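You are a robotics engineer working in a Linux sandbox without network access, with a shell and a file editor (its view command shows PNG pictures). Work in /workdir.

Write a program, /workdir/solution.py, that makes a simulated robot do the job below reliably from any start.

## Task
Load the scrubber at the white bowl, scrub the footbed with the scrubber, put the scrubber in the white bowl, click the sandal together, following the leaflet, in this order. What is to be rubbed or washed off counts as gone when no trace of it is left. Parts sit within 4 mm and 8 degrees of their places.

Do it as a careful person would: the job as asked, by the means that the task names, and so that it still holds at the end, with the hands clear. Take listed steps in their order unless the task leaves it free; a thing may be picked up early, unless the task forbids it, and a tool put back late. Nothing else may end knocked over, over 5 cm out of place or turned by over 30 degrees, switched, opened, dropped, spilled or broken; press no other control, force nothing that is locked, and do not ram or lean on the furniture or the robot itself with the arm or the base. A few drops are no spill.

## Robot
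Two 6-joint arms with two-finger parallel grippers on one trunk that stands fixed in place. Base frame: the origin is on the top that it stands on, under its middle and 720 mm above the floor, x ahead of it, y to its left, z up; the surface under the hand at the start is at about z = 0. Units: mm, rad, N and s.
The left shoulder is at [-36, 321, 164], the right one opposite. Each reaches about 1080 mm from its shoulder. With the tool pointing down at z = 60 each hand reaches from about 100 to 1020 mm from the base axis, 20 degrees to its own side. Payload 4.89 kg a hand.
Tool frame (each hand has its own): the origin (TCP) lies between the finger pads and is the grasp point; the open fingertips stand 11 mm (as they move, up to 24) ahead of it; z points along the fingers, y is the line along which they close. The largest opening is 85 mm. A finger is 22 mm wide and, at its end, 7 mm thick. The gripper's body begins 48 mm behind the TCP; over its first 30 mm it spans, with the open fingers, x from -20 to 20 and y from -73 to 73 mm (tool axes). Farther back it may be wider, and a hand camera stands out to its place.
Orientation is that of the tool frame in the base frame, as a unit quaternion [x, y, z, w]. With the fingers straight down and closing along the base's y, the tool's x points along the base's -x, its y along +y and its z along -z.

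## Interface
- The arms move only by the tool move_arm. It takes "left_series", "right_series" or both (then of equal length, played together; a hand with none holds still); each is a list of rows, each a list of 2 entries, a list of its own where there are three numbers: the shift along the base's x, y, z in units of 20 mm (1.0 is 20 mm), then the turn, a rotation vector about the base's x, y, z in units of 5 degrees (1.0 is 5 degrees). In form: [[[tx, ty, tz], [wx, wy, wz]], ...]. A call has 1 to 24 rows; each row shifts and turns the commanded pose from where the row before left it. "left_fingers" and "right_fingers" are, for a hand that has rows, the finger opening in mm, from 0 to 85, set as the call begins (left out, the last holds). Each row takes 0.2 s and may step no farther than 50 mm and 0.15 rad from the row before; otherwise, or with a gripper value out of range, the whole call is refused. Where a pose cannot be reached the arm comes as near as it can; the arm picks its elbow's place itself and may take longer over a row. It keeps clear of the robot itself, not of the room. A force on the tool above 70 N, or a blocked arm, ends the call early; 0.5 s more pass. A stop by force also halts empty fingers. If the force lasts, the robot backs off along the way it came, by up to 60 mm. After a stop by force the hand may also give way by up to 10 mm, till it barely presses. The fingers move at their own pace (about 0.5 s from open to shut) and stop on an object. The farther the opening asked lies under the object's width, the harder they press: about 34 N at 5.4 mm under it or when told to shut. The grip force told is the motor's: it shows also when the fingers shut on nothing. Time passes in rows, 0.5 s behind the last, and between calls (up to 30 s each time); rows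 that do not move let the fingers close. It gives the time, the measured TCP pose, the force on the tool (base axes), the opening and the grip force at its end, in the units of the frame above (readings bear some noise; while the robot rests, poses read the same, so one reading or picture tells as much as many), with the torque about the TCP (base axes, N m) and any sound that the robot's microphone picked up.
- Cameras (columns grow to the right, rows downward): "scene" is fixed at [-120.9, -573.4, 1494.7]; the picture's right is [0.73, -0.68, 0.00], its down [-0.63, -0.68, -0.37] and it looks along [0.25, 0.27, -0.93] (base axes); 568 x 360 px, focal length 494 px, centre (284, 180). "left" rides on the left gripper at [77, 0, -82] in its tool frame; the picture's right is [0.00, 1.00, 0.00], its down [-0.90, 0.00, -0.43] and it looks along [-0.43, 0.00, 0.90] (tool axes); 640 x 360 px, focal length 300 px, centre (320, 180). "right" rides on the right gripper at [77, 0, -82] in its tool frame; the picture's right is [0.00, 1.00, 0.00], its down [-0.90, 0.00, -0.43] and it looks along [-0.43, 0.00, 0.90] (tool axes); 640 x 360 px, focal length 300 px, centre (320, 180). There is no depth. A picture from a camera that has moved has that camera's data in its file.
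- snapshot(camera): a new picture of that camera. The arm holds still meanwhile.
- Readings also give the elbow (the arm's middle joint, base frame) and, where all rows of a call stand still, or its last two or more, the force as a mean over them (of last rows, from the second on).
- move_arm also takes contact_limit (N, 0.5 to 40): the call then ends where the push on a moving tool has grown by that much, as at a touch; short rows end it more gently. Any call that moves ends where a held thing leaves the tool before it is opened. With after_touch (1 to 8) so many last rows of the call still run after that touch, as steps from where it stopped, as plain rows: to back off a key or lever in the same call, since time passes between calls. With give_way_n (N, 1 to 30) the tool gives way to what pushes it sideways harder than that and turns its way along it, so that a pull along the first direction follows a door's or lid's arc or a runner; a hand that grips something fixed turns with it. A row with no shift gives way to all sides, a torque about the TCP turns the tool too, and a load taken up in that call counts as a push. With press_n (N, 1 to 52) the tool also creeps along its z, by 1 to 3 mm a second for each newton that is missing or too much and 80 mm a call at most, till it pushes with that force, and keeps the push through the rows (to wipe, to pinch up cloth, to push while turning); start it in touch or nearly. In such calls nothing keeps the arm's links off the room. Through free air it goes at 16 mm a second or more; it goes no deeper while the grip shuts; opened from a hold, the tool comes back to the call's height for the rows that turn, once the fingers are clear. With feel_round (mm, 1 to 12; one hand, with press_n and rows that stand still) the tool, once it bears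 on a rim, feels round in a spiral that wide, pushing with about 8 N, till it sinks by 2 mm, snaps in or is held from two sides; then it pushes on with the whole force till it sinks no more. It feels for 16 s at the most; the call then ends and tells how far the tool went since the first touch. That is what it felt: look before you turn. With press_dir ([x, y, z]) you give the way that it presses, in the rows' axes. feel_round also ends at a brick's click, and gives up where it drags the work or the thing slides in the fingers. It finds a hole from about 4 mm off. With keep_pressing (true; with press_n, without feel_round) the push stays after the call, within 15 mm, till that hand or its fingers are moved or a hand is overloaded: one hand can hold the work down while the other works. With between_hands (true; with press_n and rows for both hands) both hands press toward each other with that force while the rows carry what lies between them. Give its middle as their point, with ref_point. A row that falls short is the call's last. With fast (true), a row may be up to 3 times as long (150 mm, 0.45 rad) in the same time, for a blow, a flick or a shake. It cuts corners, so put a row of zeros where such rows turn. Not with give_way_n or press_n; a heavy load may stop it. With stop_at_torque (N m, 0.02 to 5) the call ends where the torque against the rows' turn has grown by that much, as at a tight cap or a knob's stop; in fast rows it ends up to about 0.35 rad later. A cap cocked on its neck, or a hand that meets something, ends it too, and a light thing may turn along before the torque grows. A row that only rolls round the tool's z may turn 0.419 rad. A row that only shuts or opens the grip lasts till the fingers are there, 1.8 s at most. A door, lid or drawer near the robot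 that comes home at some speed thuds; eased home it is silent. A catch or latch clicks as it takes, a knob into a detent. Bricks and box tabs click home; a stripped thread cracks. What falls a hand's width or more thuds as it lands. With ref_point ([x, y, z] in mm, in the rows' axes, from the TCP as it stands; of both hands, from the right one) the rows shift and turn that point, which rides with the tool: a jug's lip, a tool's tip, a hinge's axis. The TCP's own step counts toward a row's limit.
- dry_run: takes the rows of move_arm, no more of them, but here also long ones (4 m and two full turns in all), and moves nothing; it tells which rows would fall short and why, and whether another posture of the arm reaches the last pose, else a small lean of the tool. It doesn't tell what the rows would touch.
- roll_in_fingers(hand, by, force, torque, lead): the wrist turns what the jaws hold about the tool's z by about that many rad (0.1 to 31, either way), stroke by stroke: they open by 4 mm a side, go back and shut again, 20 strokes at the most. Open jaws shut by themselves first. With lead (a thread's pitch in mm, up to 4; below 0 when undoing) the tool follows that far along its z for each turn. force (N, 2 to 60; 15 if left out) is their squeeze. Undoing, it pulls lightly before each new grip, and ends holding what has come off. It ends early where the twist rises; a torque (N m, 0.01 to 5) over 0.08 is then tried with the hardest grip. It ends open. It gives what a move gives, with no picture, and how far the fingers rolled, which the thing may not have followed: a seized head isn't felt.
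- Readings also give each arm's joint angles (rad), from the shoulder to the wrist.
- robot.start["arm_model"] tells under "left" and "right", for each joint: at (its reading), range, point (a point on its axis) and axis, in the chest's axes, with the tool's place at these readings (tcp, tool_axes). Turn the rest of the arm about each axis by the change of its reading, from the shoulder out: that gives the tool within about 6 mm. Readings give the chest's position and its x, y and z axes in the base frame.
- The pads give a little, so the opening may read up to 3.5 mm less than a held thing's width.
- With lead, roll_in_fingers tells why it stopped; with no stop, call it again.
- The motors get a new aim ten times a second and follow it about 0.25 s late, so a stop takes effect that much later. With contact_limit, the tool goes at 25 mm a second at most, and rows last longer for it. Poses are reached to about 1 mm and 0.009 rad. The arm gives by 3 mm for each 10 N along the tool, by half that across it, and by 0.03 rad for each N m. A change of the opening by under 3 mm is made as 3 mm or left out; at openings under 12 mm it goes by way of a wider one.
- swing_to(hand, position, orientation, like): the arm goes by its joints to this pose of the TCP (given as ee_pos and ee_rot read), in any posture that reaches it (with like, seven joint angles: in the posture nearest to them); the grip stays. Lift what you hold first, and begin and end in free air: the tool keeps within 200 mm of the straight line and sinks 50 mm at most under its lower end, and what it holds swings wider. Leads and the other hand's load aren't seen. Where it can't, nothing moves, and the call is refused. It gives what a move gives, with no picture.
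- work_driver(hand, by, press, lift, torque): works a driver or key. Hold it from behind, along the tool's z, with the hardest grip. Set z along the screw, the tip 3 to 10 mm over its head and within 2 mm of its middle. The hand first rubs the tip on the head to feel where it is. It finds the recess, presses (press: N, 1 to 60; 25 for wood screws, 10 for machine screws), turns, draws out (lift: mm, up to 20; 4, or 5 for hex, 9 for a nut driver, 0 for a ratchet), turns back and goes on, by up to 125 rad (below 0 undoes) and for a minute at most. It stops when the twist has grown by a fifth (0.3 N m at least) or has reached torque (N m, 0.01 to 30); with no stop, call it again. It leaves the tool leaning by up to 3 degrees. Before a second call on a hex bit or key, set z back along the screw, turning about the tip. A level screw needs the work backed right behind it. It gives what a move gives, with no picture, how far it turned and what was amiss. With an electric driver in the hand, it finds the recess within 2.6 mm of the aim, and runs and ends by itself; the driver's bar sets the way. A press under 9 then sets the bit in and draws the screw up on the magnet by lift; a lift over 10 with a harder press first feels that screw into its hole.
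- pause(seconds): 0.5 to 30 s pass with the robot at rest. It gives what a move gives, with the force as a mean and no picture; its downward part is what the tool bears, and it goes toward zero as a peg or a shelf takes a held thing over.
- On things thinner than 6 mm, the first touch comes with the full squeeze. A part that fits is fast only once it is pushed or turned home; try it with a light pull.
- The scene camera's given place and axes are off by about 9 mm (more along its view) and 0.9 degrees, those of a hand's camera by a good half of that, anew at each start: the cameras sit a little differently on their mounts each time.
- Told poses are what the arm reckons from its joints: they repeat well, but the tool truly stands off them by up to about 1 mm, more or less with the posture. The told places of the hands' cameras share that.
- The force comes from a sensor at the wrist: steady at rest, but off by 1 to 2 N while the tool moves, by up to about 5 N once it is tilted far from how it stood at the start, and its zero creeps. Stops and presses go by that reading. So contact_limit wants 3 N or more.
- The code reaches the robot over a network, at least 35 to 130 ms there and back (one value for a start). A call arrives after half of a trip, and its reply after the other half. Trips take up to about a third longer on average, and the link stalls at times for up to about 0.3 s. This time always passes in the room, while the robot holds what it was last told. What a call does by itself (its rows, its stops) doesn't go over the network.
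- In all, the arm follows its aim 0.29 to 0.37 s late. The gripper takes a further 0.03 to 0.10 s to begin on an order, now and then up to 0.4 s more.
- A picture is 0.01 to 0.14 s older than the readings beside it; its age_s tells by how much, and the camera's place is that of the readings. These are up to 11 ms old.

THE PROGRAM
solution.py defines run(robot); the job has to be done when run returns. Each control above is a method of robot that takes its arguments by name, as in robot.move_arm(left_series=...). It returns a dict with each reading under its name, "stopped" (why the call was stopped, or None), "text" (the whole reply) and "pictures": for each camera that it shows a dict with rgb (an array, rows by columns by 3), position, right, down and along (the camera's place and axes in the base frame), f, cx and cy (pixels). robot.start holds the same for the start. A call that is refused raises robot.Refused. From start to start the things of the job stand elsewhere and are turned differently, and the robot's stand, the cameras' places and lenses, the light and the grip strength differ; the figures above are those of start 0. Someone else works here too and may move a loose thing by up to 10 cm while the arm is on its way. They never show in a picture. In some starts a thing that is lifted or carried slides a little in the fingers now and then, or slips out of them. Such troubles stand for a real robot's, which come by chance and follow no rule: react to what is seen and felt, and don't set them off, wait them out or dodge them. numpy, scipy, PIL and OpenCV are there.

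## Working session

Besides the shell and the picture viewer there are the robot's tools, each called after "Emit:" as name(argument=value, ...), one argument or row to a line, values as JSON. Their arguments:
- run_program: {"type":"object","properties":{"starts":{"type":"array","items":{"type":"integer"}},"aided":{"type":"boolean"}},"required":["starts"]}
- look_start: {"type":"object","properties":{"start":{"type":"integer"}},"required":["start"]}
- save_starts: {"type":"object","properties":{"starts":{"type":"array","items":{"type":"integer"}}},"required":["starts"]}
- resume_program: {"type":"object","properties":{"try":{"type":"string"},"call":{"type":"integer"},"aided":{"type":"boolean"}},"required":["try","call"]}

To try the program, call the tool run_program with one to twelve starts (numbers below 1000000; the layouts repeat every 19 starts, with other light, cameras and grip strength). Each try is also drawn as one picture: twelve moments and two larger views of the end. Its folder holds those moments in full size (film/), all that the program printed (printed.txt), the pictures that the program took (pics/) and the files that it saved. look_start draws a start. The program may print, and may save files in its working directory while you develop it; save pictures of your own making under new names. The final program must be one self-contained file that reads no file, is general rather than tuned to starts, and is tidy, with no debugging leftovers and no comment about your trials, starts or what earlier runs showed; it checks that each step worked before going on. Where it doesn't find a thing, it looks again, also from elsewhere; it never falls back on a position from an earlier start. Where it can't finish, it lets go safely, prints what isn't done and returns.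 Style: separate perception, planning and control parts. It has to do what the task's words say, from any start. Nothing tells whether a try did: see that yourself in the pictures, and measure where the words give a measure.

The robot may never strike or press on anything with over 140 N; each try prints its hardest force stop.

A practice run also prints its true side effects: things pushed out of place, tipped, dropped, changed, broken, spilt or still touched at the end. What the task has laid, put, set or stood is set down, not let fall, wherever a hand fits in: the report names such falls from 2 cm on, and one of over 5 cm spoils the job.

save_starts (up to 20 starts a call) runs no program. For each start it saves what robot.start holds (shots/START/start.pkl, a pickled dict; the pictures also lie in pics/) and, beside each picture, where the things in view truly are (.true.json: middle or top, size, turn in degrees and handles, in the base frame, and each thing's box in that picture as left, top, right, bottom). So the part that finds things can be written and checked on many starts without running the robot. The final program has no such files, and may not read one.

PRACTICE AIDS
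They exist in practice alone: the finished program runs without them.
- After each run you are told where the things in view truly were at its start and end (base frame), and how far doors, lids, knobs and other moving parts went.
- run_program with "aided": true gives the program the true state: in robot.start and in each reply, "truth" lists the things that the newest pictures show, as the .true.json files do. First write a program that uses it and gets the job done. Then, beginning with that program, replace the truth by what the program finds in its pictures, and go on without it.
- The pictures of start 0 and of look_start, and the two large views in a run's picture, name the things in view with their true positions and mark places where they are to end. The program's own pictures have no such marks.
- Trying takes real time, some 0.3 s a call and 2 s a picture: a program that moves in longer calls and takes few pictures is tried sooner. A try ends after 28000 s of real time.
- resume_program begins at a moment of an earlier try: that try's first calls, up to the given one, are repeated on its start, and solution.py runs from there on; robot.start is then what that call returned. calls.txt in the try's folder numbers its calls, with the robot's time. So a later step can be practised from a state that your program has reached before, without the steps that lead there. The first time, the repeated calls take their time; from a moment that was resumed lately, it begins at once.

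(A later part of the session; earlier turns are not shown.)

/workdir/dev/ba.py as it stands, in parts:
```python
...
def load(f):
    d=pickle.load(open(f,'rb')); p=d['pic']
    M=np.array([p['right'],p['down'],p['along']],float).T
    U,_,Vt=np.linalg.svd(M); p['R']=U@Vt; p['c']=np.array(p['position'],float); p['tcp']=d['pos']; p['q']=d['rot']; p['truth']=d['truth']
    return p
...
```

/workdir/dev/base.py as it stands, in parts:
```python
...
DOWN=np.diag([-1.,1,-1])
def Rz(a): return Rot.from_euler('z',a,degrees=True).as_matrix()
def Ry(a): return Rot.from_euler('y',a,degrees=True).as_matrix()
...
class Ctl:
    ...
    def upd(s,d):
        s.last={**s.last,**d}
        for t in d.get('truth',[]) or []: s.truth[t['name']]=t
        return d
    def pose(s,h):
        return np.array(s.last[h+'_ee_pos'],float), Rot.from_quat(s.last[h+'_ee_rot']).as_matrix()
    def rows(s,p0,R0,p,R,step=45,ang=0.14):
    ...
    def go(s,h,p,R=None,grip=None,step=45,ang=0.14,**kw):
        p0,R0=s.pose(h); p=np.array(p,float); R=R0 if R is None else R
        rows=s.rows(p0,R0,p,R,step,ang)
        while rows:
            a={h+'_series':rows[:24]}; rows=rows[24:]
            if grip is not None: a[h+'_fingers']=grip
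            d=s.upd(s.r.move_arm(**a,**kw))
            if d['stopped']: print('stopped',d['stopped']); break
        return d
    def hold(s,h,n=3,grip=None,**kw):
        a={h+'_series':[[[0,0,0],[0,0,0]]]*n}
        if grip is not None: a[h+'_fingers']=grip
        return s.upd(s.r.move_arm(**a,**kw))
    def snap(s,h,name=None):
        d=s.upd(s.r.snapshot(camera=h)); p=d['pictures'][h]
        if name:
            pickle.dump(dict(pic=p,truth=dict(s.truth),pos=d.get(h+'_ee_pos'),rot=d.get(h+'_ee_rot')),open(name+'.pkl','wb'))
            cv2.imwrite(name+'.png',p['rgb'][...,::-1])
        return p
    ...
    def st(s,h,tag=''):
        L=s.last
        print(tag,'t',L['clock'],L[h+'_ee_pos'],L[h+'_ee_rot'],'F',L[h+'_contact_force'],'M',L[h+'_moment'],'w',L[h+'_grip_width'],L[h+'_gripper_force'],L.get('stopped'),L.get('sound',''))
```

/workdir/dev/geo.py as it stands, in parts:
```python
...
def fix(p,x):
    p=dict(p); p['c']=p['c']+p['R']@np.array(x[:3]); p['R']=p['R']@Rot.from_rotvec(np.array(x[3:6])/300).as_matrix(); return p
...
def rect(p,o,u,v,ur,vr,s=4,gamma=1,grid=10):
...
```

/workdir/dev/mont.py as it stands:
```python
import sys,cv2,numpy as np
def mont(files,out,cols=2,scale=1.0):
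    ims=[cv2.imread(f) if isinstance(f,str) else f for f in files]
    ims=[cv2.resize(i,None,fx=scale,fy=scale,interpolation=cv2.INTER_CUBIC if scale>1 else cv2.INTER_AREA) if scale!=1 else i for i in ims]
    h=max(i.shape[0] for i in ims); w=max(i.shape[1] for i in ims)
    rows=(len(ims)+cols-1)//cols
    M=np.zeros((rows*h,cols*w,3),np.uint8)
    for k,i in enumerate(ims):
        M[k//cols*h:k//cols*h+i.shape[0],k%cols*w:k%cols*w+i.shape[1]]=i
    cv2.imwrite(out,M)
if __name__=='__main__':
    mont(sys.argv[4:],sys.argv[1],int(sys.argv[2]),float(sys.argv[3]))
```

View /workdir/v/a.png

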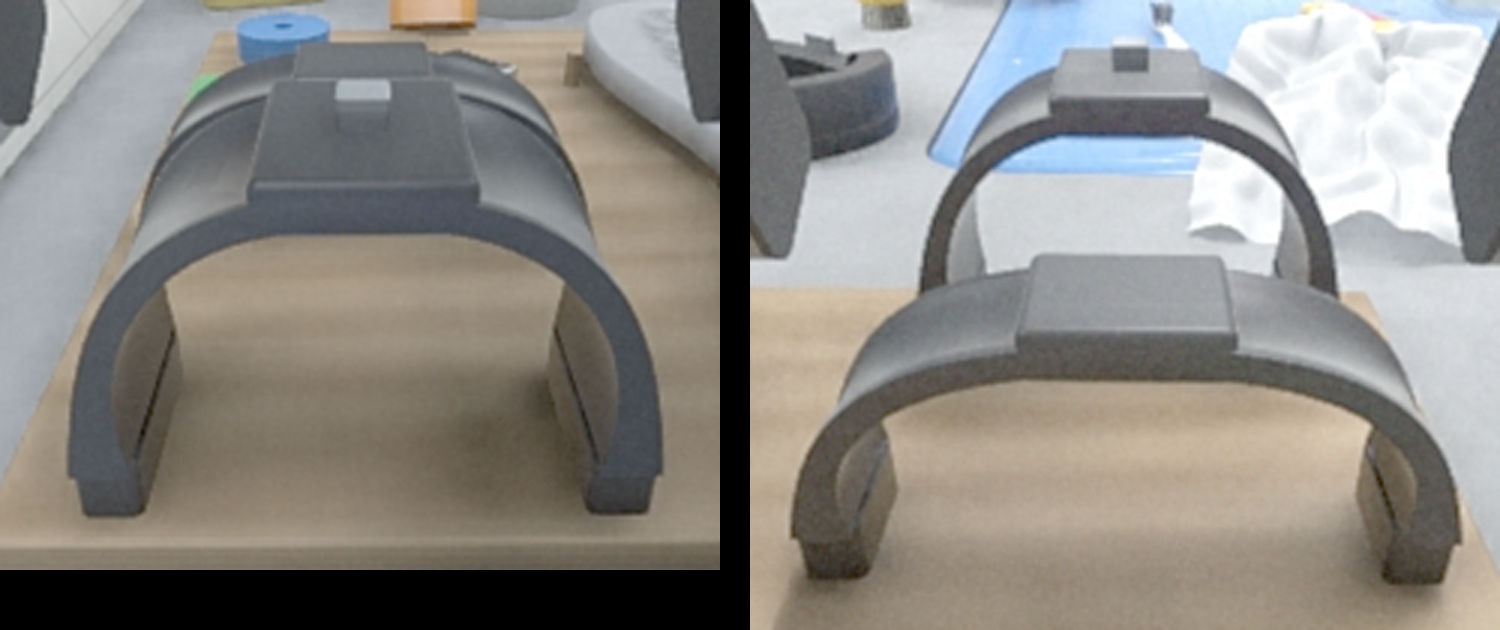

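```bash
cd /workdir/runs/003_start3;  python3 - <<'E'
import sys; sys.path.insert(0,'/workdir/dev')
from geo import *; from mont import mont
x=[-0.19,1.11,-0.67,-2.12,0.94,-2.6]
p=fix(load('strap2.pkl'),x); q=load('strap0.pkl')
a=rect(p,[390,-324,8],[1,0,0],[0,0,1],(-60,60),(-5,75),7,0.5)
b=rect(q,[390,-214,8],[-1,0,0],[0,0,1],(-60,60),(-5,75),7,0.5)
r=fix(load('buck.pkl'),x); s=fix(load('pads.pkl'),x); t=fix(load('strap1.pkl'),x)
u=Rz(-49)
c=rect(r,[355,-422,18],u[:,0],u[:,1],(-25,25),(-30,30),8,0.8)
d=rect(t,[420,-390,20],[0,-1,0],[1,0,0],(-25,25),(-30,30),8,0.8)
e=rect(s,[422,-465,20],[0,-1,0],[1,0,0],(-25,25),(-30,30),8,0.8)
f=rect(t,[390,-235,70],[0,-1,0],[1,0,0],(-30,30),(-30,30),8,0.5)
cv2.imwrite('/workdir/v/a.png',np.vstack([np.hstack([a,b]),np.hstack([c,d,e,f])]))
E
```

```text
(no output)
```

View /workdir/v/a.png

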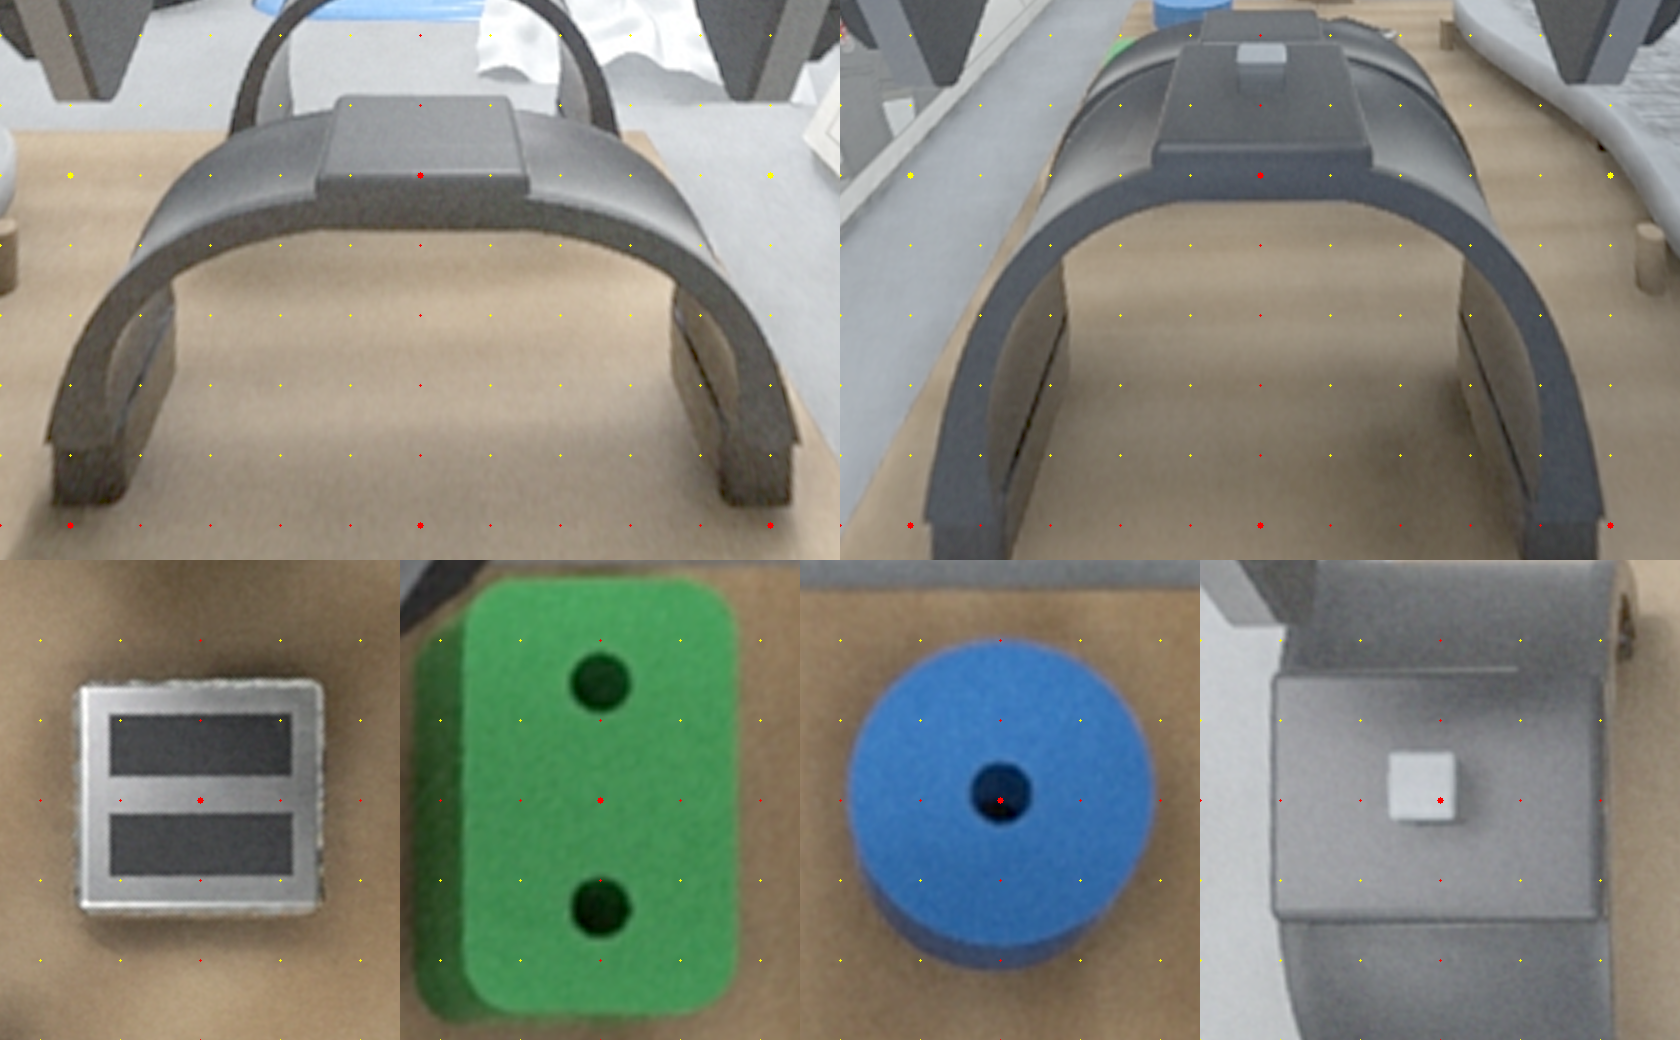

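```bash
cd /workdir; cat > solution.py <<'E'
import sys,os,re
sys.path.insert(0,'/workdir/dev')
from base import *
def rowto(p0,R0,p,R):
    return [list((np.array(p)-p0)/20),list(np.degrees(Rot.from_matrix(R@R0.T).as_rotvec())/5)]
def run(robot):
    c=Ctl(robot)
    c.go('left',[330,150,350])
    c.go('right',[380,-350,450]); c.go('right',[220,-260,650]); c.st('right'); print(c.last['right_joint angles'],c.last['right_elbow'])
    P=open('reach.txt','w')
    p0,R0=c.pose('left')
    for z in (30,95):
      for x in (195,230,320):
        for yaw,tilt in ((90,0),(90,15),(90,30),(90,40),(-90,0),(-90,-20)):
            if z==30 and x==195: continue
            R=Rz(yaw)@Ry(tilt)@DOWN
            rows=[rowto(p0,R0,[x,-240,z+100],R),[[0,0,-5],[0,0,0]]]+[[[0,-1,0],[0,0,0]]]*20
            t=robot.dry_run(left_series=rows)['text']
            m=re.search(r'rows? (\d+)',t)
            print(z,x,yaw,tilt,'y first short',-240-20*(int(m.group(1))-2) if m else None,t[t.find('('):][:70],file=P)
    P.close()
    s=np.array(c.truth['scrubber']['centre']); R=Rz(90)@Ry(30)@DOWN
    c.go('left',[s[0],s[1],160],R); c.snap('left','s0')
    c.go('left',[s[0],s[1],72],R,grip=50,step=25); c.hold('left',3,grip=0); c.st('left','grasp')
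    c.go('left',[s[0],s[1],180]); c.snap('left','s1'); c.st('left')
    b=np.array(c.truth['white bowl']['centre'])
    c.go('left',[b[0],b[1],170]); c.go('left',[b[0],b[1],95],step=20); c.st('left')
    d=c.go('left',[b[0],b[1],70],contact_limit=4,step=3); c.st('left','dip'); c.hold('left',5); c.st('left'); c.snap('left','s2')
    c.go('left',[b[0],b[1],180],step=25); c.hold('left',5); c.snap('left','s3')
    f=np.array(c.truth['footbed']['centre'])
    c.go('left',[250,0,190]); c.go('left',[f[0],f[1],190]); c.snap('left','f0'); 
    c.go('left',[f[0],f[1],110]); c.go('left',[f[0],f[1],85],contact_limit=4,step=2); c.st('left','touch')
    for k,(N,dy) in enumerate([(6,60),(6,-120),(6,120),(6,-120),(6,60)]):
        d=c.go('left',c.pose('left')[0]+[0,dy,0],press_n=N,press_dir=[0,0,-1],step=12); c.st('left','rub')
    c.go('left',[f[0],f[1],190]); c.snap('left','f1'); 
    c.go('left',[f[0]+40,f[1]-20,170]); c.snap('left','f2'); 
E
```

```text
(no output)
```

Emit:
run_program(
  starts=[3],
  aided=true,
)

```text
start 3: the program ran to its end; ended at 50 s after 61 calls; force stops 0; side effects: scrubber is still touched; picture: runs/005_start3/film.png
truly, at the start (base frame, mm): scrubber middle [237.0, 172.0, 43.0], turned -71.0 degrees; footbed middle [267.0, -356.0, 22.0], turned -90.0 degrees; black sandal sole middle [221.0, -54.0, 15.0], turned -41.0 degrees; blue heel pad middle [422.0, -465.0, 14.0], turned -90.0 degrees; orange arch pad middle [359.0, -503.0, 13.0], turned -6.0 degrees; green ball pad middle [420.0, -390.0, 14.0], turned -90.0 degrees; wide strap middle [390.0, -235.0, 42.0], turned -90.0 degrees; narrow strap middle [390.0, -310.0, 33.0], turned -90.0 degrees; silver buckle middle [355.0, -422.0, 13.0], turned -49.0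 degrees; green screw cap middle [620.0, -610.0, 165.0], turned -90.0 degrees; sandal leaflet middle [590.0, -390.0, 120.0], turned -90.0 degrees; cream brush cup middle [310.0, -570.0, 48.0], turned -90.0 degrees; shoe soap bottle middle [620.0, -610.0, 85.0], turned -90.0 degrees; sponge middle [450.0, -610.0, 16.0]; blue screw cap middle [630.0, -720.0, 145.0], turned -90.0 degrees; white wipe middle [475.0, -91.0, 30.0], its own corners [[470.0, -13.0, 26.0], [408.0, -155.0, 2.0], [522.0, -179.0, 0.0], [494.0, -19.0, 24.0]], 58% lying open
truly, at the end (base frame, mm): scrubber middle [308.0, -398.0, 139.0], turned -39.0 degrees; white bowl middle [309.0, 303.0, 30.0], turned -98.0 degrees; footbed middle [267.0, -357.0, 22.0], turned -90.0 degrees; bowl top [309.0, 303.0, 5.0], turned -98.0 degrees; black sandal sole middle [221.0, -54.0, 15.0], turned -41.0 degrees; blue heel pad middle [422.0, -465.0, 14.0], turned -90.0 degrees; orange arch pad middle [359.0, -503.0, 13.0], turned -6.0 degrees; green ball pad middle [420.0, -390.0, 14.0], turned -90.0 degrees; wide strap middle [390.0, -235.0, 42.0], turned -90.0 degrees; narrow strap middle [390.0, -310.0, 33.0], turned -90.0 degrees; silver buckle middle [355.0, -422.0, 13.0], turned -49.0 degrees; sandal board middle [335.0, -355.0, 11.0], turned -90.0 degrees; cream brush cup middle [310.0, -570.0, 48.0], turned -90.0 degrees; sandal leaflet middle [590.0, -390.0, 120.0], turned -90.0 degrees; sponge middle [450.0, -610.0, 16.0]; white wipe middle [475.0, -91.0, 30.0], its own corners [[470.0, -13.0, 26.0], [408.0, -155.0, 2.0], [522.0, -179.0, 0.0], [494.0, -19.0, 24.0]], 58% lying open
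truly, parts that move: steel pump dish slides from 0 (shut) to 6 (open) mm: -0 at the start, -0 to -0 on the way, -0 at the end
 t 5.5 [220.1, -259.9, 649.8] [0.0, 1.0, -0.001, 0.003] F [0.6, 0.0, -0.7] M [0.0, 0.11, 0.01] w 85.1 0.0 None 
[0.155, -0.328, 0.0, 0.92, 0.597, 1.573, 0.155] [-76.0, -434.1, 566.0]
grasp t 16.2 [237.0, 172.3, 89.2] [-0.682, 0.683, -0.182, -0.185] F [-0.3, -0.4, 0.1] M [0.13, -0.01, -0.01] w 24.9 32.2 None 
 t 17.6 [236.5, 171.4, 179.8] [-0.683, 0.683, -0.182, -0.185] F [-0.2, -0.1, -0.9] M [0.0, -0.02, -0.03] w 24.9 31.9 None 
 t 21.0 [309.8, 302.2, 95.2] [-0.682, 0.684, -0.18, -0.184] F [0.0, -0.3, -0.4] M [0.09, 0.01, -0.03] w 24.9 31.9 None 
stopped stopped in row 3 (left hand): the force on the tool changed by as much as was asked; the commanded pose now lies on the row's line, as far along as the tool got
dip t 22.2 [309.7, 302.5, 94.0] [-0.682, 0.684, -0.18, -0.184] F [0.1, -0.3, 0.7] M [0.12, 0.0, -0.05] w 24.9 31.7 stopped in row 3 (left hand): the force on the tool changed by as much as was asked; the commanded pose now lies on the row's line, as far along as the tool got 
 t 24.0 [309.7, 302.4, 94.0] [-0.682, 0.684, -0.18, -0.184] F [0.1, 0.0, 0.2] M [0.07, 0.02, -0.05] w 24.9 32.2 None 
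stopped stopped in row 3 (left hand): the force on the tool changed by as much as was asked; the commanded pose now lies on the row's line, as far along as the tool got
touch t 35.1 [268.3, -356.6, 115.1] [-0.681, 0.684, -0.183, -0.187] F [-0.4, 0.1, 3.1] M [0.08, 0.04, -0.04] w 24.9 31.3 stopped in row 3 (left hand): the force on the tool changed by as much as was asked; the commanded pose now lies on the row's line, as far along as the tool got 
rub t 36.9 [267.9, -296.7, 113.7] [-0.681, 0.684, -0.184, -0.187] F [0.7, -2.0, 1.8] M [-0.1, 0.02, -0.06] w 24.9 32.0 None 
rub t 39.6 [268.1, -414.7, 113.4] [-0.682, 0.685, -0.179, -0.183] F [-0.5, 3.6, 5.4] M [0.28, 0.01, -0.02] w 24.9 30.9 None 
rub t 42.4 [267.8, -295.9, 99.8] [-0.681, 0.684, -0.183, -0.187] F [-0.1, -1.4, 0.7] M [0.05, 0.02, -0.07] w 24.3 32.0 None 
rub t 45.2 [268.0, -415.3, 92.8] [-0.681, 0.684, -0.182, -0.186] F [0.2, 0.9, 1.4] M [0.01, -0.01, -0.03] w 24.3 31.7 None 
rub t 47.0 [267.9, -356.3, 84.3] [-0.682, 0.684, -0.182, -0.186] F [-0.1, -1.0, 0.5] M [0.08, 0.01, -0.04] w 24.3 32.0 None
```

```bash
cd /workdir/runs/005_start3; cat reach.txt; python3 /workdir/dev/mont.py /workdir/v/a.png 3 1 s0.png s1.png s2.png f0.png f1.png f2.png
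```

```text
30 230 90 0 y first short -400 (row 10: the arm would meet the robot's body; short by 10.0 mm and 0.0
30 230 90 15 y first short -420 (row 11: the arm would meet the robot's body; short by 19.0 mm and 0.0
30 230 90 30 y first short -420 (row 11: the arm would meet the robot's body; short by 9.0 mm and 0.0 
30 230 90 40 y first short -440 (row 12: the arm would meet the robot's body; short by 23.0 mm and 0.0
30 230 -90 0 y first short -400 (row 10: the arm would meet the robot's body; short by 10.0 mm and 0.0
30 230 -90 -20 y first short -420 (row 11: the arm would meet the robot's body; short by 15.0 mm and 0.0
30 320 90 0 y first short -480 (row 14: joint 3 at its end (1 is at the shoulder); short by 17.0 mm a
30 320 90 15 y first short -540 (row 17: joint 3 at its end (1 is at the shoulder); short by 14.0 mm a
30 320 90 30 y first short -600 (row 20: joint 3 at its end (1 is at the shoulder); short by 22.0 mm a
30 320 90 40 y first short -620 (row 21: joint 3 at its end (1 is at the shoulder); short by 16.0 mm a
30 320 -90 0 y first short -480 (row 14: joint 3 at its end (1 is at the shoulder); short by 17.0 mm a
30 320 -90 -20 y first short -560 (row 18: joint 3 at its end (1 is at the shoulder); short by 15.0 mm a
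95 195 90 0 y first short -260 (row 3: the arm would meet the other arm; short by 11.0 mm and 0.0 rad
95 195 90 15 y first short -280 (row 4: the arm would meet the other arm; short by 19.0 mm and 0.0 rad
95 195 90 30 y first short -280 (row 4: the arm would meet the other arm; short by 6.0 mm and 0.0 rad;
95 195 90 40 y first short -300 (row 5: the arm would meet the other arm; short by 16.0 mm and 0.0 rad
95 195 -90 0 y first short -260 (row 3: the arm would meet the other arm; short by 10.0 mm and 0.0 rad
95 195 -90 -20 y first short -280 (row 4: the arm would meet the other arm; short by 15.0 mm and 0.0 rad
95 230 90 0 y first short -460 (row 13: the arm would meet the robot's body; short by 18.0 mm and 0.0
95 230 90 15 y first short -520 (row 16: the arm would meet the robot's body; short by 20.0 mm and 0.0
95 230 90 30 y first short -560 (row 18: the arm would meet the robot's body; short by 14.0 mm and 0.0
95 230 90 40 y first short -580 (row 19: the arm would meet the robot's body; short by 12.0 mm and 0.0
95 230 -90 0 y first short -460 (row 13: the arm would meet the robot's body; short by 18.0 mm and 0.0
95 230 -90 -20 y first short -540 (row 17: the arm would meet the robot's body; short by 23.0 mm and 0.0
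95 320 90 0 y first short -460 (row 13: joint 3 at its end (1 is at the shoulder); short by 9.0 mm an
95 320 90 15 y first short -540 (row 17: joint 3 at its end (1 is at the shoulder); short by 22.0 mm a
95 320 90 30 y first short -580 (row 19: joint 3 at its end (1 is at the shoulder); short by 7.0 mm an
95 320 90 40 y first short -620 (row 21: joint 3 at its end (1 is at the shoulder); short by 18.0 mm a
95 320 -90 0 y first short -460 (row 13: joint 3 at its end (1 is at the shoulder); short by 10.0 mm a
95 320 -90 -20 y first short -560 (row 18: joint 3 at its end (1 is at the shoulder); short by 22.0 mm a
```

View /workdir/v/a.png

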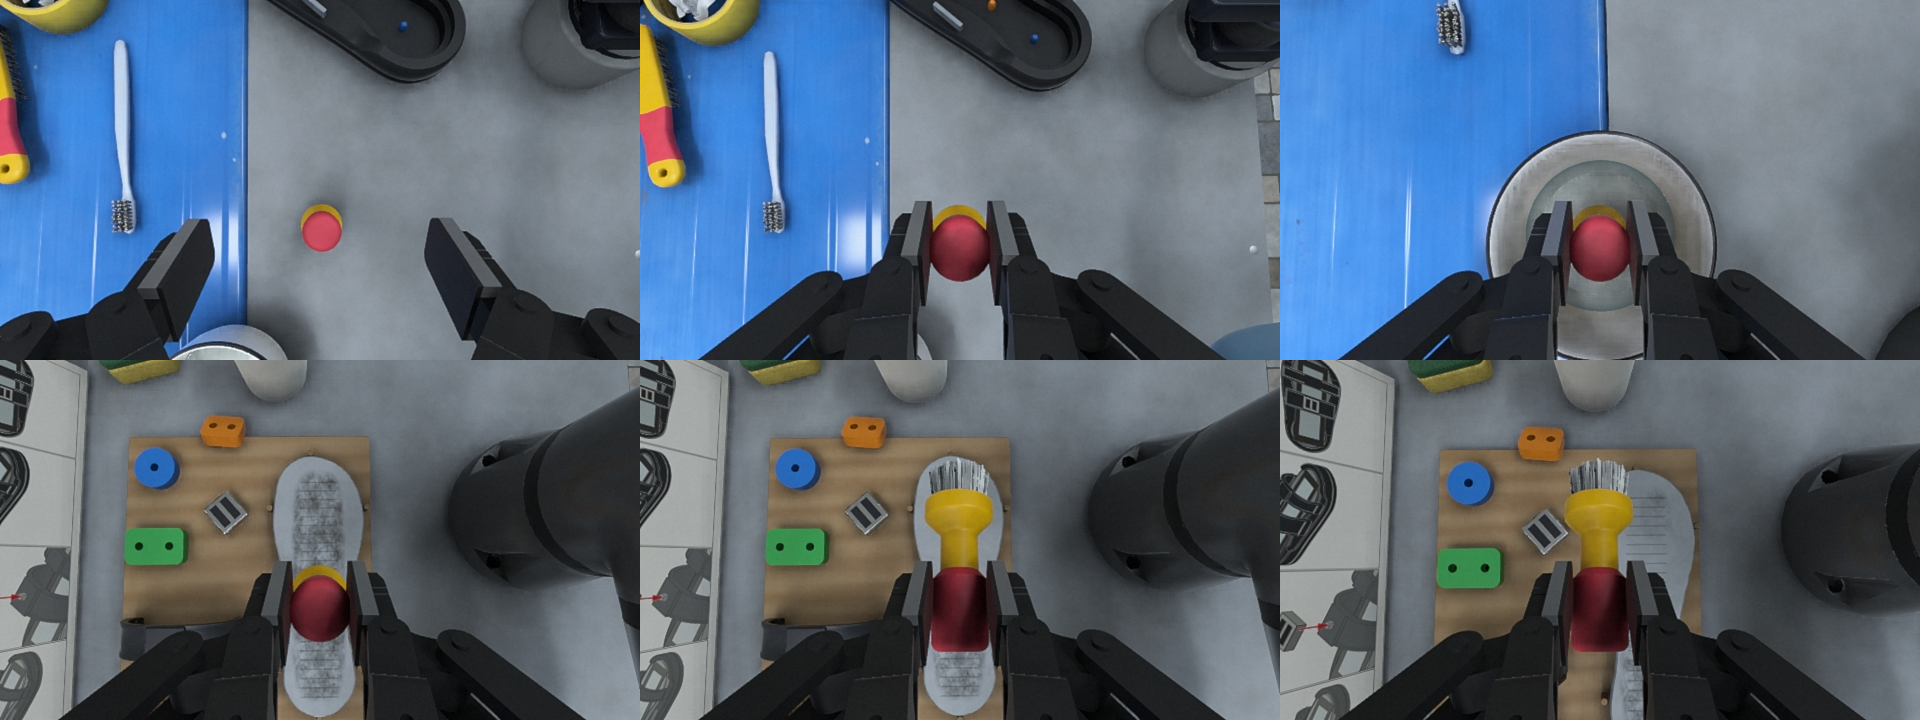

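```bash
cd /workdir; python3 - <<'E'
s=open('dev/base.py').read()
s=s.replace("if d['stopped']: print('stopped',d['stopped']); break","if 'short' in d['text']: print('SHORT',[l for l in d['text'].split('\\n') if 'short' in l])\n            if d['stopped']: print('stopped',d['stopped'][:60]); break")
s+='''    def path(s,h,pts,**kw):
        p=s.pose(h)[0]; rows=[]
        for q in pts:
            rows.append([list((np.array(q)-p)/20),[0,0,0]]); p=np.array(q,float)
        while rows:
            d=s.upd(s.r.move_arm(**{h+'_series':rows[:24]},**kw)); rows=rows[24:]; s.st(h,'path')
def rowto(p0,R0,p,R):
    return [list((np.array(p)-p0)/20),list(np.degrees(Rot.from_matrix(R@R0.T).as_rotvec())/5)]
'''
open('dev/base.py','w').write(s)
E
cat > solution.py <<'E'
import sys,os,re
sys.path.insert(0,'/workdir/dev')
from base import *
def run(robot):
    c=Ctl(robot)
    P=open('reach.txt','w')
    def scan(h,x,z,yaw,tilt):
            p0,R0=c.pose(h)
            R=Rz(yaw)@Ry(tilt)@DOWN; Rm=Rz(yaw/2)@DOWN
            rows=[rowto(p0,R0,p0,Rm),rowto(p0,Rm,[x+50,-240,z+100],R),[[-2.5,0,-5],[0,0,0]]]+[[[0,-1,0],[0,0,0]]]*17
            t=robot.dry_run(**{h+'_series':rows})['text']
            m=re.search(r'rows? ([\d, ]+)',t)
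            print(h,z,x,yaw,tilt,'y short',[-240-20*(int(k)-3) for k in m.group(1).split(',')] if m else None,t[t.find('('):][:50],file=P)
    c.go('left',[330,150,350])
    c.go('right',[380,-350,350])
    for x in (200,215):
        for yaw,tilt in((-180,20),(-180,30),(-180,40)): scan('right',x,93,yaw,tilt)
    c.go('right',[380,-350,450]); c.go('right',[220,-260,650]); c.go('right',[120,-220,700]); c.st('right'); print(c.last['right_joint angles'],c.last['right_elbow'])
    for x in (195,205,215):
        for yaw,tilt in((90,30),(80,30),(90,40)): scan('left',x,93,yaw,tilt)
    for x in (210,220):
        for yaw,tilt in((90,0),(-90,0)): scan('left',x,30,yaw,tilt)
    P.close()
    s=np.array(c.truth['scrubber']['centre']); R=Rz(-45)@Ry(30)@DOWN
    c.go('left',[s[0],s[1],160],R); c.snap('left','s0')
    c.go('left',[s[0],s[1],70],R,grip=50,step=25); c.hold('left',3,grip=0); c.st('left','grasp')
    c.go('left',[s[0],s[1],180]); c.snap('left','s1'); c.st('left')
    b=np.array(c.truth['white bowl']['centre'])
    c.go('left',[b[0],b[1],170]); c.go('left',[b[0],b[1],90],step=20); c.st('left')
    d=c.go('left',[b[0],b[1],60],contact_limit=4,step=3); c.st('left','dip'); c.hold('left',5); c.st('left'); c.snap('left','s2')
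    c.go('left',[b[0],b[1],180],step=25); c.hold('left',5)
    f=np.array(c.truth['footbed']['centre'])
    R=Rz(90)@Ry(30)@DOWN
    c.go('left',[300,-100,190],R); c.go('left',[f[0],f[1]+90,190]); c.snap('left','f0'); 
    c.go('left',[f[0],f[1]+85,110]); c.go('left',[f[0],f[1]+85,85],contact_limit=4,step=2); c.st('left','touch')
    z=c.pose('left')[0][2]
    pts=[]
    for k,y in enumerate(np.arange(85,-86,-5)):
        sg=1 if k%2 else -1
        pts+=[[f[0],f[1]+y+2.5,z],[f[0]+sg*12,f[1]+y,z]]
    for i in range(0,len(pts),24):
        z=c.pose('left')[0][2]
        c.path('left',[[a,b_,z] for a,b_,_ in pts[i:i+24]],press_n=5,press_dir=[0,0,-1])
    c.go('left',c.pose('left')[0]+[0,0,80]); c.snap('left','f1'); 
    c.go('left',[f[0],f[1]+110,190]); c.snap('left','f2');
    c.go('left',[f[0]+40,f[1]+60,150]); c.snap('left','f3');
    c.go('left',[300,-100,190]); R=Rz(-45)@Ry(30)@DOWN; c.go('left',[b[0],b[1],170],R); c.go('left',[b[0],b[1],90],step=20)
    d=c.go('left',[b[0],b[1],60],contact_limit=4,step=3); c.hold('left',4,grip=45); c.go('left',[b[0],b[1],170]); c.snap('left','s3')
    print(c.truth['scrubber'])
E
```

```text
(no output)
```

Emit:
run_program(
  starts=[3],
  aided=true,
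)

```text
start 3: the program ran to its end; ended at 73 s after 58 calls; force stops 0; side effects: none; picture: runs/006_start3/film.png
truly, at the start (base frame, mm): scrubber middle [237.0, 172.0, 43.0], turned -71.0 degrees; footbed middle [267.0, -356.0, 22.0], turned -90.0 degrees; black sandal sole middle [221.0, -54.0, 15.0], turned -41.0 degrees; blue heel pad middle [422.0, -465.0, 14.0], turned -90.0 degrees; orange arch pad middle [359.0, -503.0, 13.0], turned -6.0 degrees; green ball pad middle [420.0, -390.0, 14.0], turned -90.0 degrees; wide strap middle [390.0, -235.0, 42.0], turned -90.0 degrees; narrow strap middle [390.0, -310.0, 33.0], turned -90.0 degrees; silver buckle middle [355.0, -422.0, 13.0], turned -49.0 degrees; green screw cap middle [620.0, -610.0, 165.0], turned -90.0 degrees; sandal leaflet middle [590.0, -390.0, 120.0], turned -90.0 degrees; cream brush cup middle [310.0, -570.0, 48.0], turned -90.0 degrees; shoe soap bottle middle [620.0, -610.0, 85.0], turned -90.0 degrees; sponge middle [450.0, -610.0, 16.0]; blue screw cap middle [630.0, -720.0, 145.0], turned -90.0 degrees; white wipe middle [475.0, -91.0, 30.0], its own corners [[470.0, -13.0, 26.0], [408.0, -155.0, 2.0], [522.0, -179.0, 0.0], [494.0, -19.0, 24.0]], 58% lying open
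truly, at the end (base frame, mm): scrubber middle [311.0, 303.0, 48.0], turned -72.0 degrees; white bowl middle [309.0, 303.0, 30.0], turned -98.0 degrees; footbed middle [267.0, -357.0, 22.0], turned -90.0 degrees; bowl top [309.0, 303.0, 5.0], turned -98.0 degrees; black sandal sole middle [221.0, -54.0, 15.0], turned -41.0 degrees; blue heel pad middle [422.0, -465.0, 14.0], turned -90.0 degrees; orange arch pad middle [359.0, -503.0, 13.0], turned -6.0 degrees; green ball pad middle [420.0, -390.0, 14.0], turned -90.0 degrees; wide strap middle [390.0, -235.0, 42.0], turned -90.0 degrees; narrow strap middle [390.0, -310.0, 33.0], turned -90.0 degrees; silver buckle middle [355.0, -422.0, 13.0], turned -49.0 degrees; pale blue toothbrush middle [415.0, 91.0, 7.0], turned 95.0 degrees; cotton swab middle [568.0, 389.0, 27.0], turned -74.0 degrees; cotton swab middle [567.0, 384.0, 21.0], turned -66.0 degrees; cotton swab middle [565.0, 396.0, 23.0], turned -99.0 degrees; cotton swab middle [570.0, 394.0, 23.0], turned -98.0 degrees
truly, parts that move: steel pump dish slides from 0 (shut) to 6 (open) mm: -0 at the start, -0 to -0 on the way, -0 at the end
 t 9.1 [119.7, -219.8, 699.7] [0.0, 1.0, -0.001, 0.003] F [0.0, 0.4, 0.3] M [-0.05, 0.03, -0.01] w 85.1 0.0 None 
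[0.592, -0.213, 0.0, 0.607, 0.398, 1.574, 0.592] [-19.0, -464.0, 578.9]
grasp t 16.7 [236.6, 171.1, 69.8] [0.37, 0.893, 0.1, -0.238] F [-0.2, 0.8, 1.1] M [-0.17, -0.06, 0.01] w 24.3 32.4 None 
 t 18.1 [236.6, 172.1, 179.6] [0.37, 0.893, 0.1, -0.238] F [-0.4, 1.0, -0.2] M [-0.12, -0.08, 0.01] w 24.3 31.9 None 
 t 21.6 [309.2, 303.4, 89.7] [0.369, 0.893, 0.097, -0.239] F [-0.2, 0.8, 0.5] M [-0.16, -0.1, 0.0] w 24.3 32.2 None 
stopped stopped in row 7 (left hand): the force on the tool changed 
dip t 23.7 [309.7, 303.1, 74.8] [0.37, 0.893, 0.098, -0.238] F [0.1, 0.5, 1.6] M [-0.1, -0.11, -0.01] w 24.3 31.4 stopped in row 7 (left hand): the force on the tool changed by as much as was asked; the commanded pose now lies on the row's line, as far along as the tool got 
 t 25.5 [309.6, 303.1, 74.8] [0.37, 0.893, 0.098, -0.239] F [-0.1, 0.5, 1.0] M [-0.08, -0.09, -0.02] w 24.3 31.9 None 
stopped stopped in row 10 (left hand): the force on the tool changed
touch t 39.0 [267.8, -270.8, 96.8] [-0.681, 0.684, -0.183, -0.186] F [-0.3, -0.4, 0.9] M [0.05, -0.01, -0.03] w 24.3 31.8 stopped in row 10 (left hand): the force on the tool changed by as much as was asked; the commanded pose now lies on the row's line, as far along as the tool got 
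path t 44.6 [278.0, -326.2, 95.8] [-0.682, 0.684, -0.181, -0.186] F [-3.3, 0.8, 5.3] M [0.14, 0.1, 0.01] w 24.3 31.8 None 
path t 50.1 [277.8, -385.7, 96.2] [-0.681, 0.685, -0.18, -0.187] F [-3.1, 0.1, 3.5] M [0.05, 0.13, -0.04] w 24.3 31.9 None 
path t 55.3 [259.2, -440.5, 95.6] [-0.681, 0.685, -0.186, -0.181] F [4.4, 0.2, 6.0] M [0.19, -0.17, -0.06] w 24.3 31.5 None 
stopped stopped in row 6 (left hand): the force on the tool changed 
{'name': 'scrubber', 'centre': [311.0, 303.0, 48.0], 'size': [34.0, 34.0, 85.0], 'yaw': -72.0, 'tilt': 0, 'foot_top_z': [5.0, 90.0]}
```

```bash
cd /workdir/runs/006_start3; cat reach.txt; python3 - <<'E'
import sys; sys.path.insert(0,'/workdir/dev')
from geo import *; from mont import mont
ims=[rect(load(n+'.pkl'),[267,-356,27],[0,-1,0],[1,0,0],(-130,130),(-50,50),3,1,0) for n in ('f0','f2','f3')]
ims.append(cv2.imread('s3.png')[40:340])
mont(ims,'/workdir/v/a.png',2)
E
```

```text
right 93 200 -180 20 y short [-220, -240, -260, -280, -300, -320, -340, -360, -380, -400, -420, -440, -460, -480, -500, -520, -540, -560, -580] (row 2: joint 6 at its end (1 is at the shoulder);
right 93 200 -180 30 y short [-220, -240, -260, -280, -300, -320, -340, -360, -380, -400, -420, -440, -460, -480, -500, -520, -540, -560, -580] (row 2: joint 6 at its end (1 is at the shoulder);
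right 93 200 -180 40 y short [-220, -240, -260, -280, -300, -320, -340, -360, -380, -400, -420, -440, -460, -480, -500, -520, -540, -560, -580] (row 2: joint 6 at its end (1 is at the shoulder);
right 93 215 -180 20 y short [-220, -240, -260, -280, -300, -320, -340, -360, -380, -400, -420, -440, -460, -480, -500, -520, -540, -560, -580] (row 2: joint 6 at its end (1 is at the shoulder);
right 93 215 -180 30 y short [-220, -240, -260, -280, -300, -320, -340, -360, -380, -400, -420, -440, -460, -480, -500, -520, -540, -560, -580] (row 2: joint 6 at its end (1 is at the shoulder);
right 93 215 -180 40 y short [-220, -240, -260, -280, -300, -320, -340, -360, -380, -400, -420, -440, -460, -480, -500, -520, -540, -560, -580] (row 2: joint 6 at its end (1 is at the shoulder);
left 93 195 90 30 y short [-380, -400, -420, -440, -460, -480, -500, -520, -540, -560, -580] (row 10: the arm would meet the other arm; short b
left 93 195 80 30 y short [-400, -420, -440, -460, -480, -500, -520, -540, -560, -580] (row 11: the arm would meet the other arm; short b
left 93 195 90 40 y short [-400, -420, -440, -460, -480, -500, -520, -540, -560, -580] (row 11: the arm would meet the other arm; short b
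left 93 205 90 30 y short [-400, -420, -440, -460, -480, -500, -520, -540, -560, -580] (row 11: the arm would meet the other arm; short b
left 93 205 80 30 y short [-420, -440, -460, -480, -500, -520, -540, -560, -580] (row 12: the arm would meet the other arm; short b
left 93 205 90 40 y short [-400, -420, -440, -460, -480, -500, -520, -540, -560, -580] (row 11: the arm would meet the other arm; short b
left 93 215 90 30 y short [-540, -560, -580] (row 18: the arm would meet the robot's body; shor
left 93 215 80 30 y short [-560, -580] (row 19: the arm would meet the robot's body; shor
left 93 215 90 40 y short [-560, -580] (row 19: the arm would meet the robot's body; shor
left 30 210 90 0 y short [-360, -380, -400, -420, -440, -460, -480, -500, -520, -540, -560, -580] (row 9: the arm would meet the robot's body; short
left 30 210 -90 0 y short [-360, -380, -400, -420, -440, -460, -480, -500, -520, -540, -560, -580] (row 9: the arm would meet the robot's body; short
left 30 220 90 0 y short [-400, -420, -440, -460, -480, -500, -520, -540, -560, -580] (row 11: the arm would meet the robot's body; shor
left 30 220 -90 0 y short [-400, -420, -440, -460, -480, -500, -520, -540, -560, -580] (row 11: the arm would meet the robot's body; shor
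```

View /workdir/v/a.png

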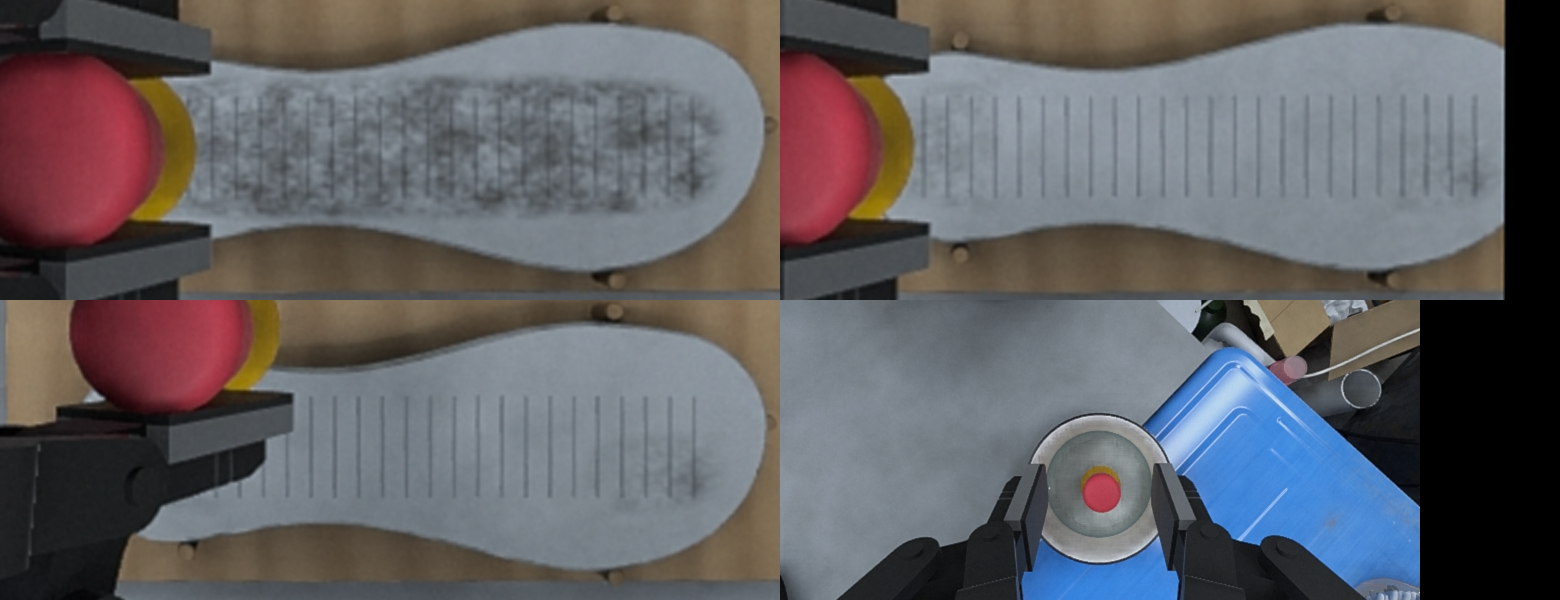

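```bash
cd /workdir; python3 - <<'E'
s=open('dev/base.py').read()
s=s.replace("""        s.last={**s.last,**d}
""","""        s.last={**s.last,**d}
        for l in d['text'].split('\\n'):
            if not l.startswith(('clock','left_','right_','chest','left joints','right joints','stopped')) and l.strip(): print('   TXT',l[:200])
""")
s=s.replace("""        print(tag,'t',L['clock'],L[h+'_ee_pos'],L[h+'_ee_rot'],'F',L[h+'_contact_force'],'M',L[h+'_moment'],'w',L[h+'_grip_width'],L[h+'_gripper_force'],L.get('stopped'),L.get('sound',''))""","""        print(tag,L[h+'_ee_pos'],'F',L[h+'_contact_force'],'w',L[h+'_grip_width'],'STOP' if L.get('stopped') else '')""")
s=s.replace("if 'short' in d['text']: print('SHORT',[l for l in d['text'].split('\\n') if 'short' in l])\n            if d['stopped']: print('stopped',d['stopped'][:60]); break","if d['stopped']: break")
open('dev/base.py','w').write(s)
E
cat > solution.py <<'E'
import sys,os,re
sys.path.insert(0,'/workdir/dev')
from base import *
def run(robot):
    c=Ctl(robot); h='right'
    c.go('left',[330,250,350])
    c.go(h,[330,-180,300]); c.snap(h)
    for g in (85,60,40,25,0):
        c.go(h,[330,-180,40],grip=g); c.go(h,[330,-180,0],contact_limit=3,step=3); c.hold(h,3); c.st(h,f'tip{g}')
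    c.go(h,[330,-180,150])
    def sole():
        t=c.truth['black sandal sole']; R=Rz(t['yaw']); return np.array([*t['centre'][:2],0])+R@[-0.4,1.2,0],t['yaw']
    def put(name,sx,zg,zs,w,dy=0):
        t=c.truth[name]; p=np.array(t['centre']); R=Rz((t['yaw']+90+90)%180-90)@DOWN
        c.go(h,[p[0],p[1],130],R,grip=w+16); c.go(h,[p[0],p[1],zg+10]); c.go(h,[p[0],p[1],zg],step=5); c.hold(h,2,grip=0); c.st(h,name)
        c.go(h,[p[0],p[1],150]); c.snap(h,name[:4]+'_held')
        o,yaw=sole(); q=o+Rz(yaw)@[sx,dy,0]; R=Rz(yaw+90)@DOWN
        c.go(h,[q[0],q[1],150],R); c.go(h,[q[0],q[1],zs+18]); c.go(h,[q[0],q[1],zs+18],R); c.snap(h,name[:4]+'_hover')
        for lim in (4,10,20,30):
            d=c.go(h,[q[0],q[1],zs-8],contact_limit=lim,step=2); c.st(h,f' lim{lim}'); c.hold(h,2); c.st(h,'   rest')
            if abs(c.last[h+'_contact_force'][2])>25: break
        c.hold(h,3,grip=w+8); c.go(h,[q[0],q[1],130]); c.snap(h,name[:4]+'_done'); print(c.truth[name],c.truth['black sandal sole'])
    put('green ball pad',54,32,34,34)
    put('blue heel pad',-76,32,34,38,dy=2.5)
E
```

```text
(no output)
```

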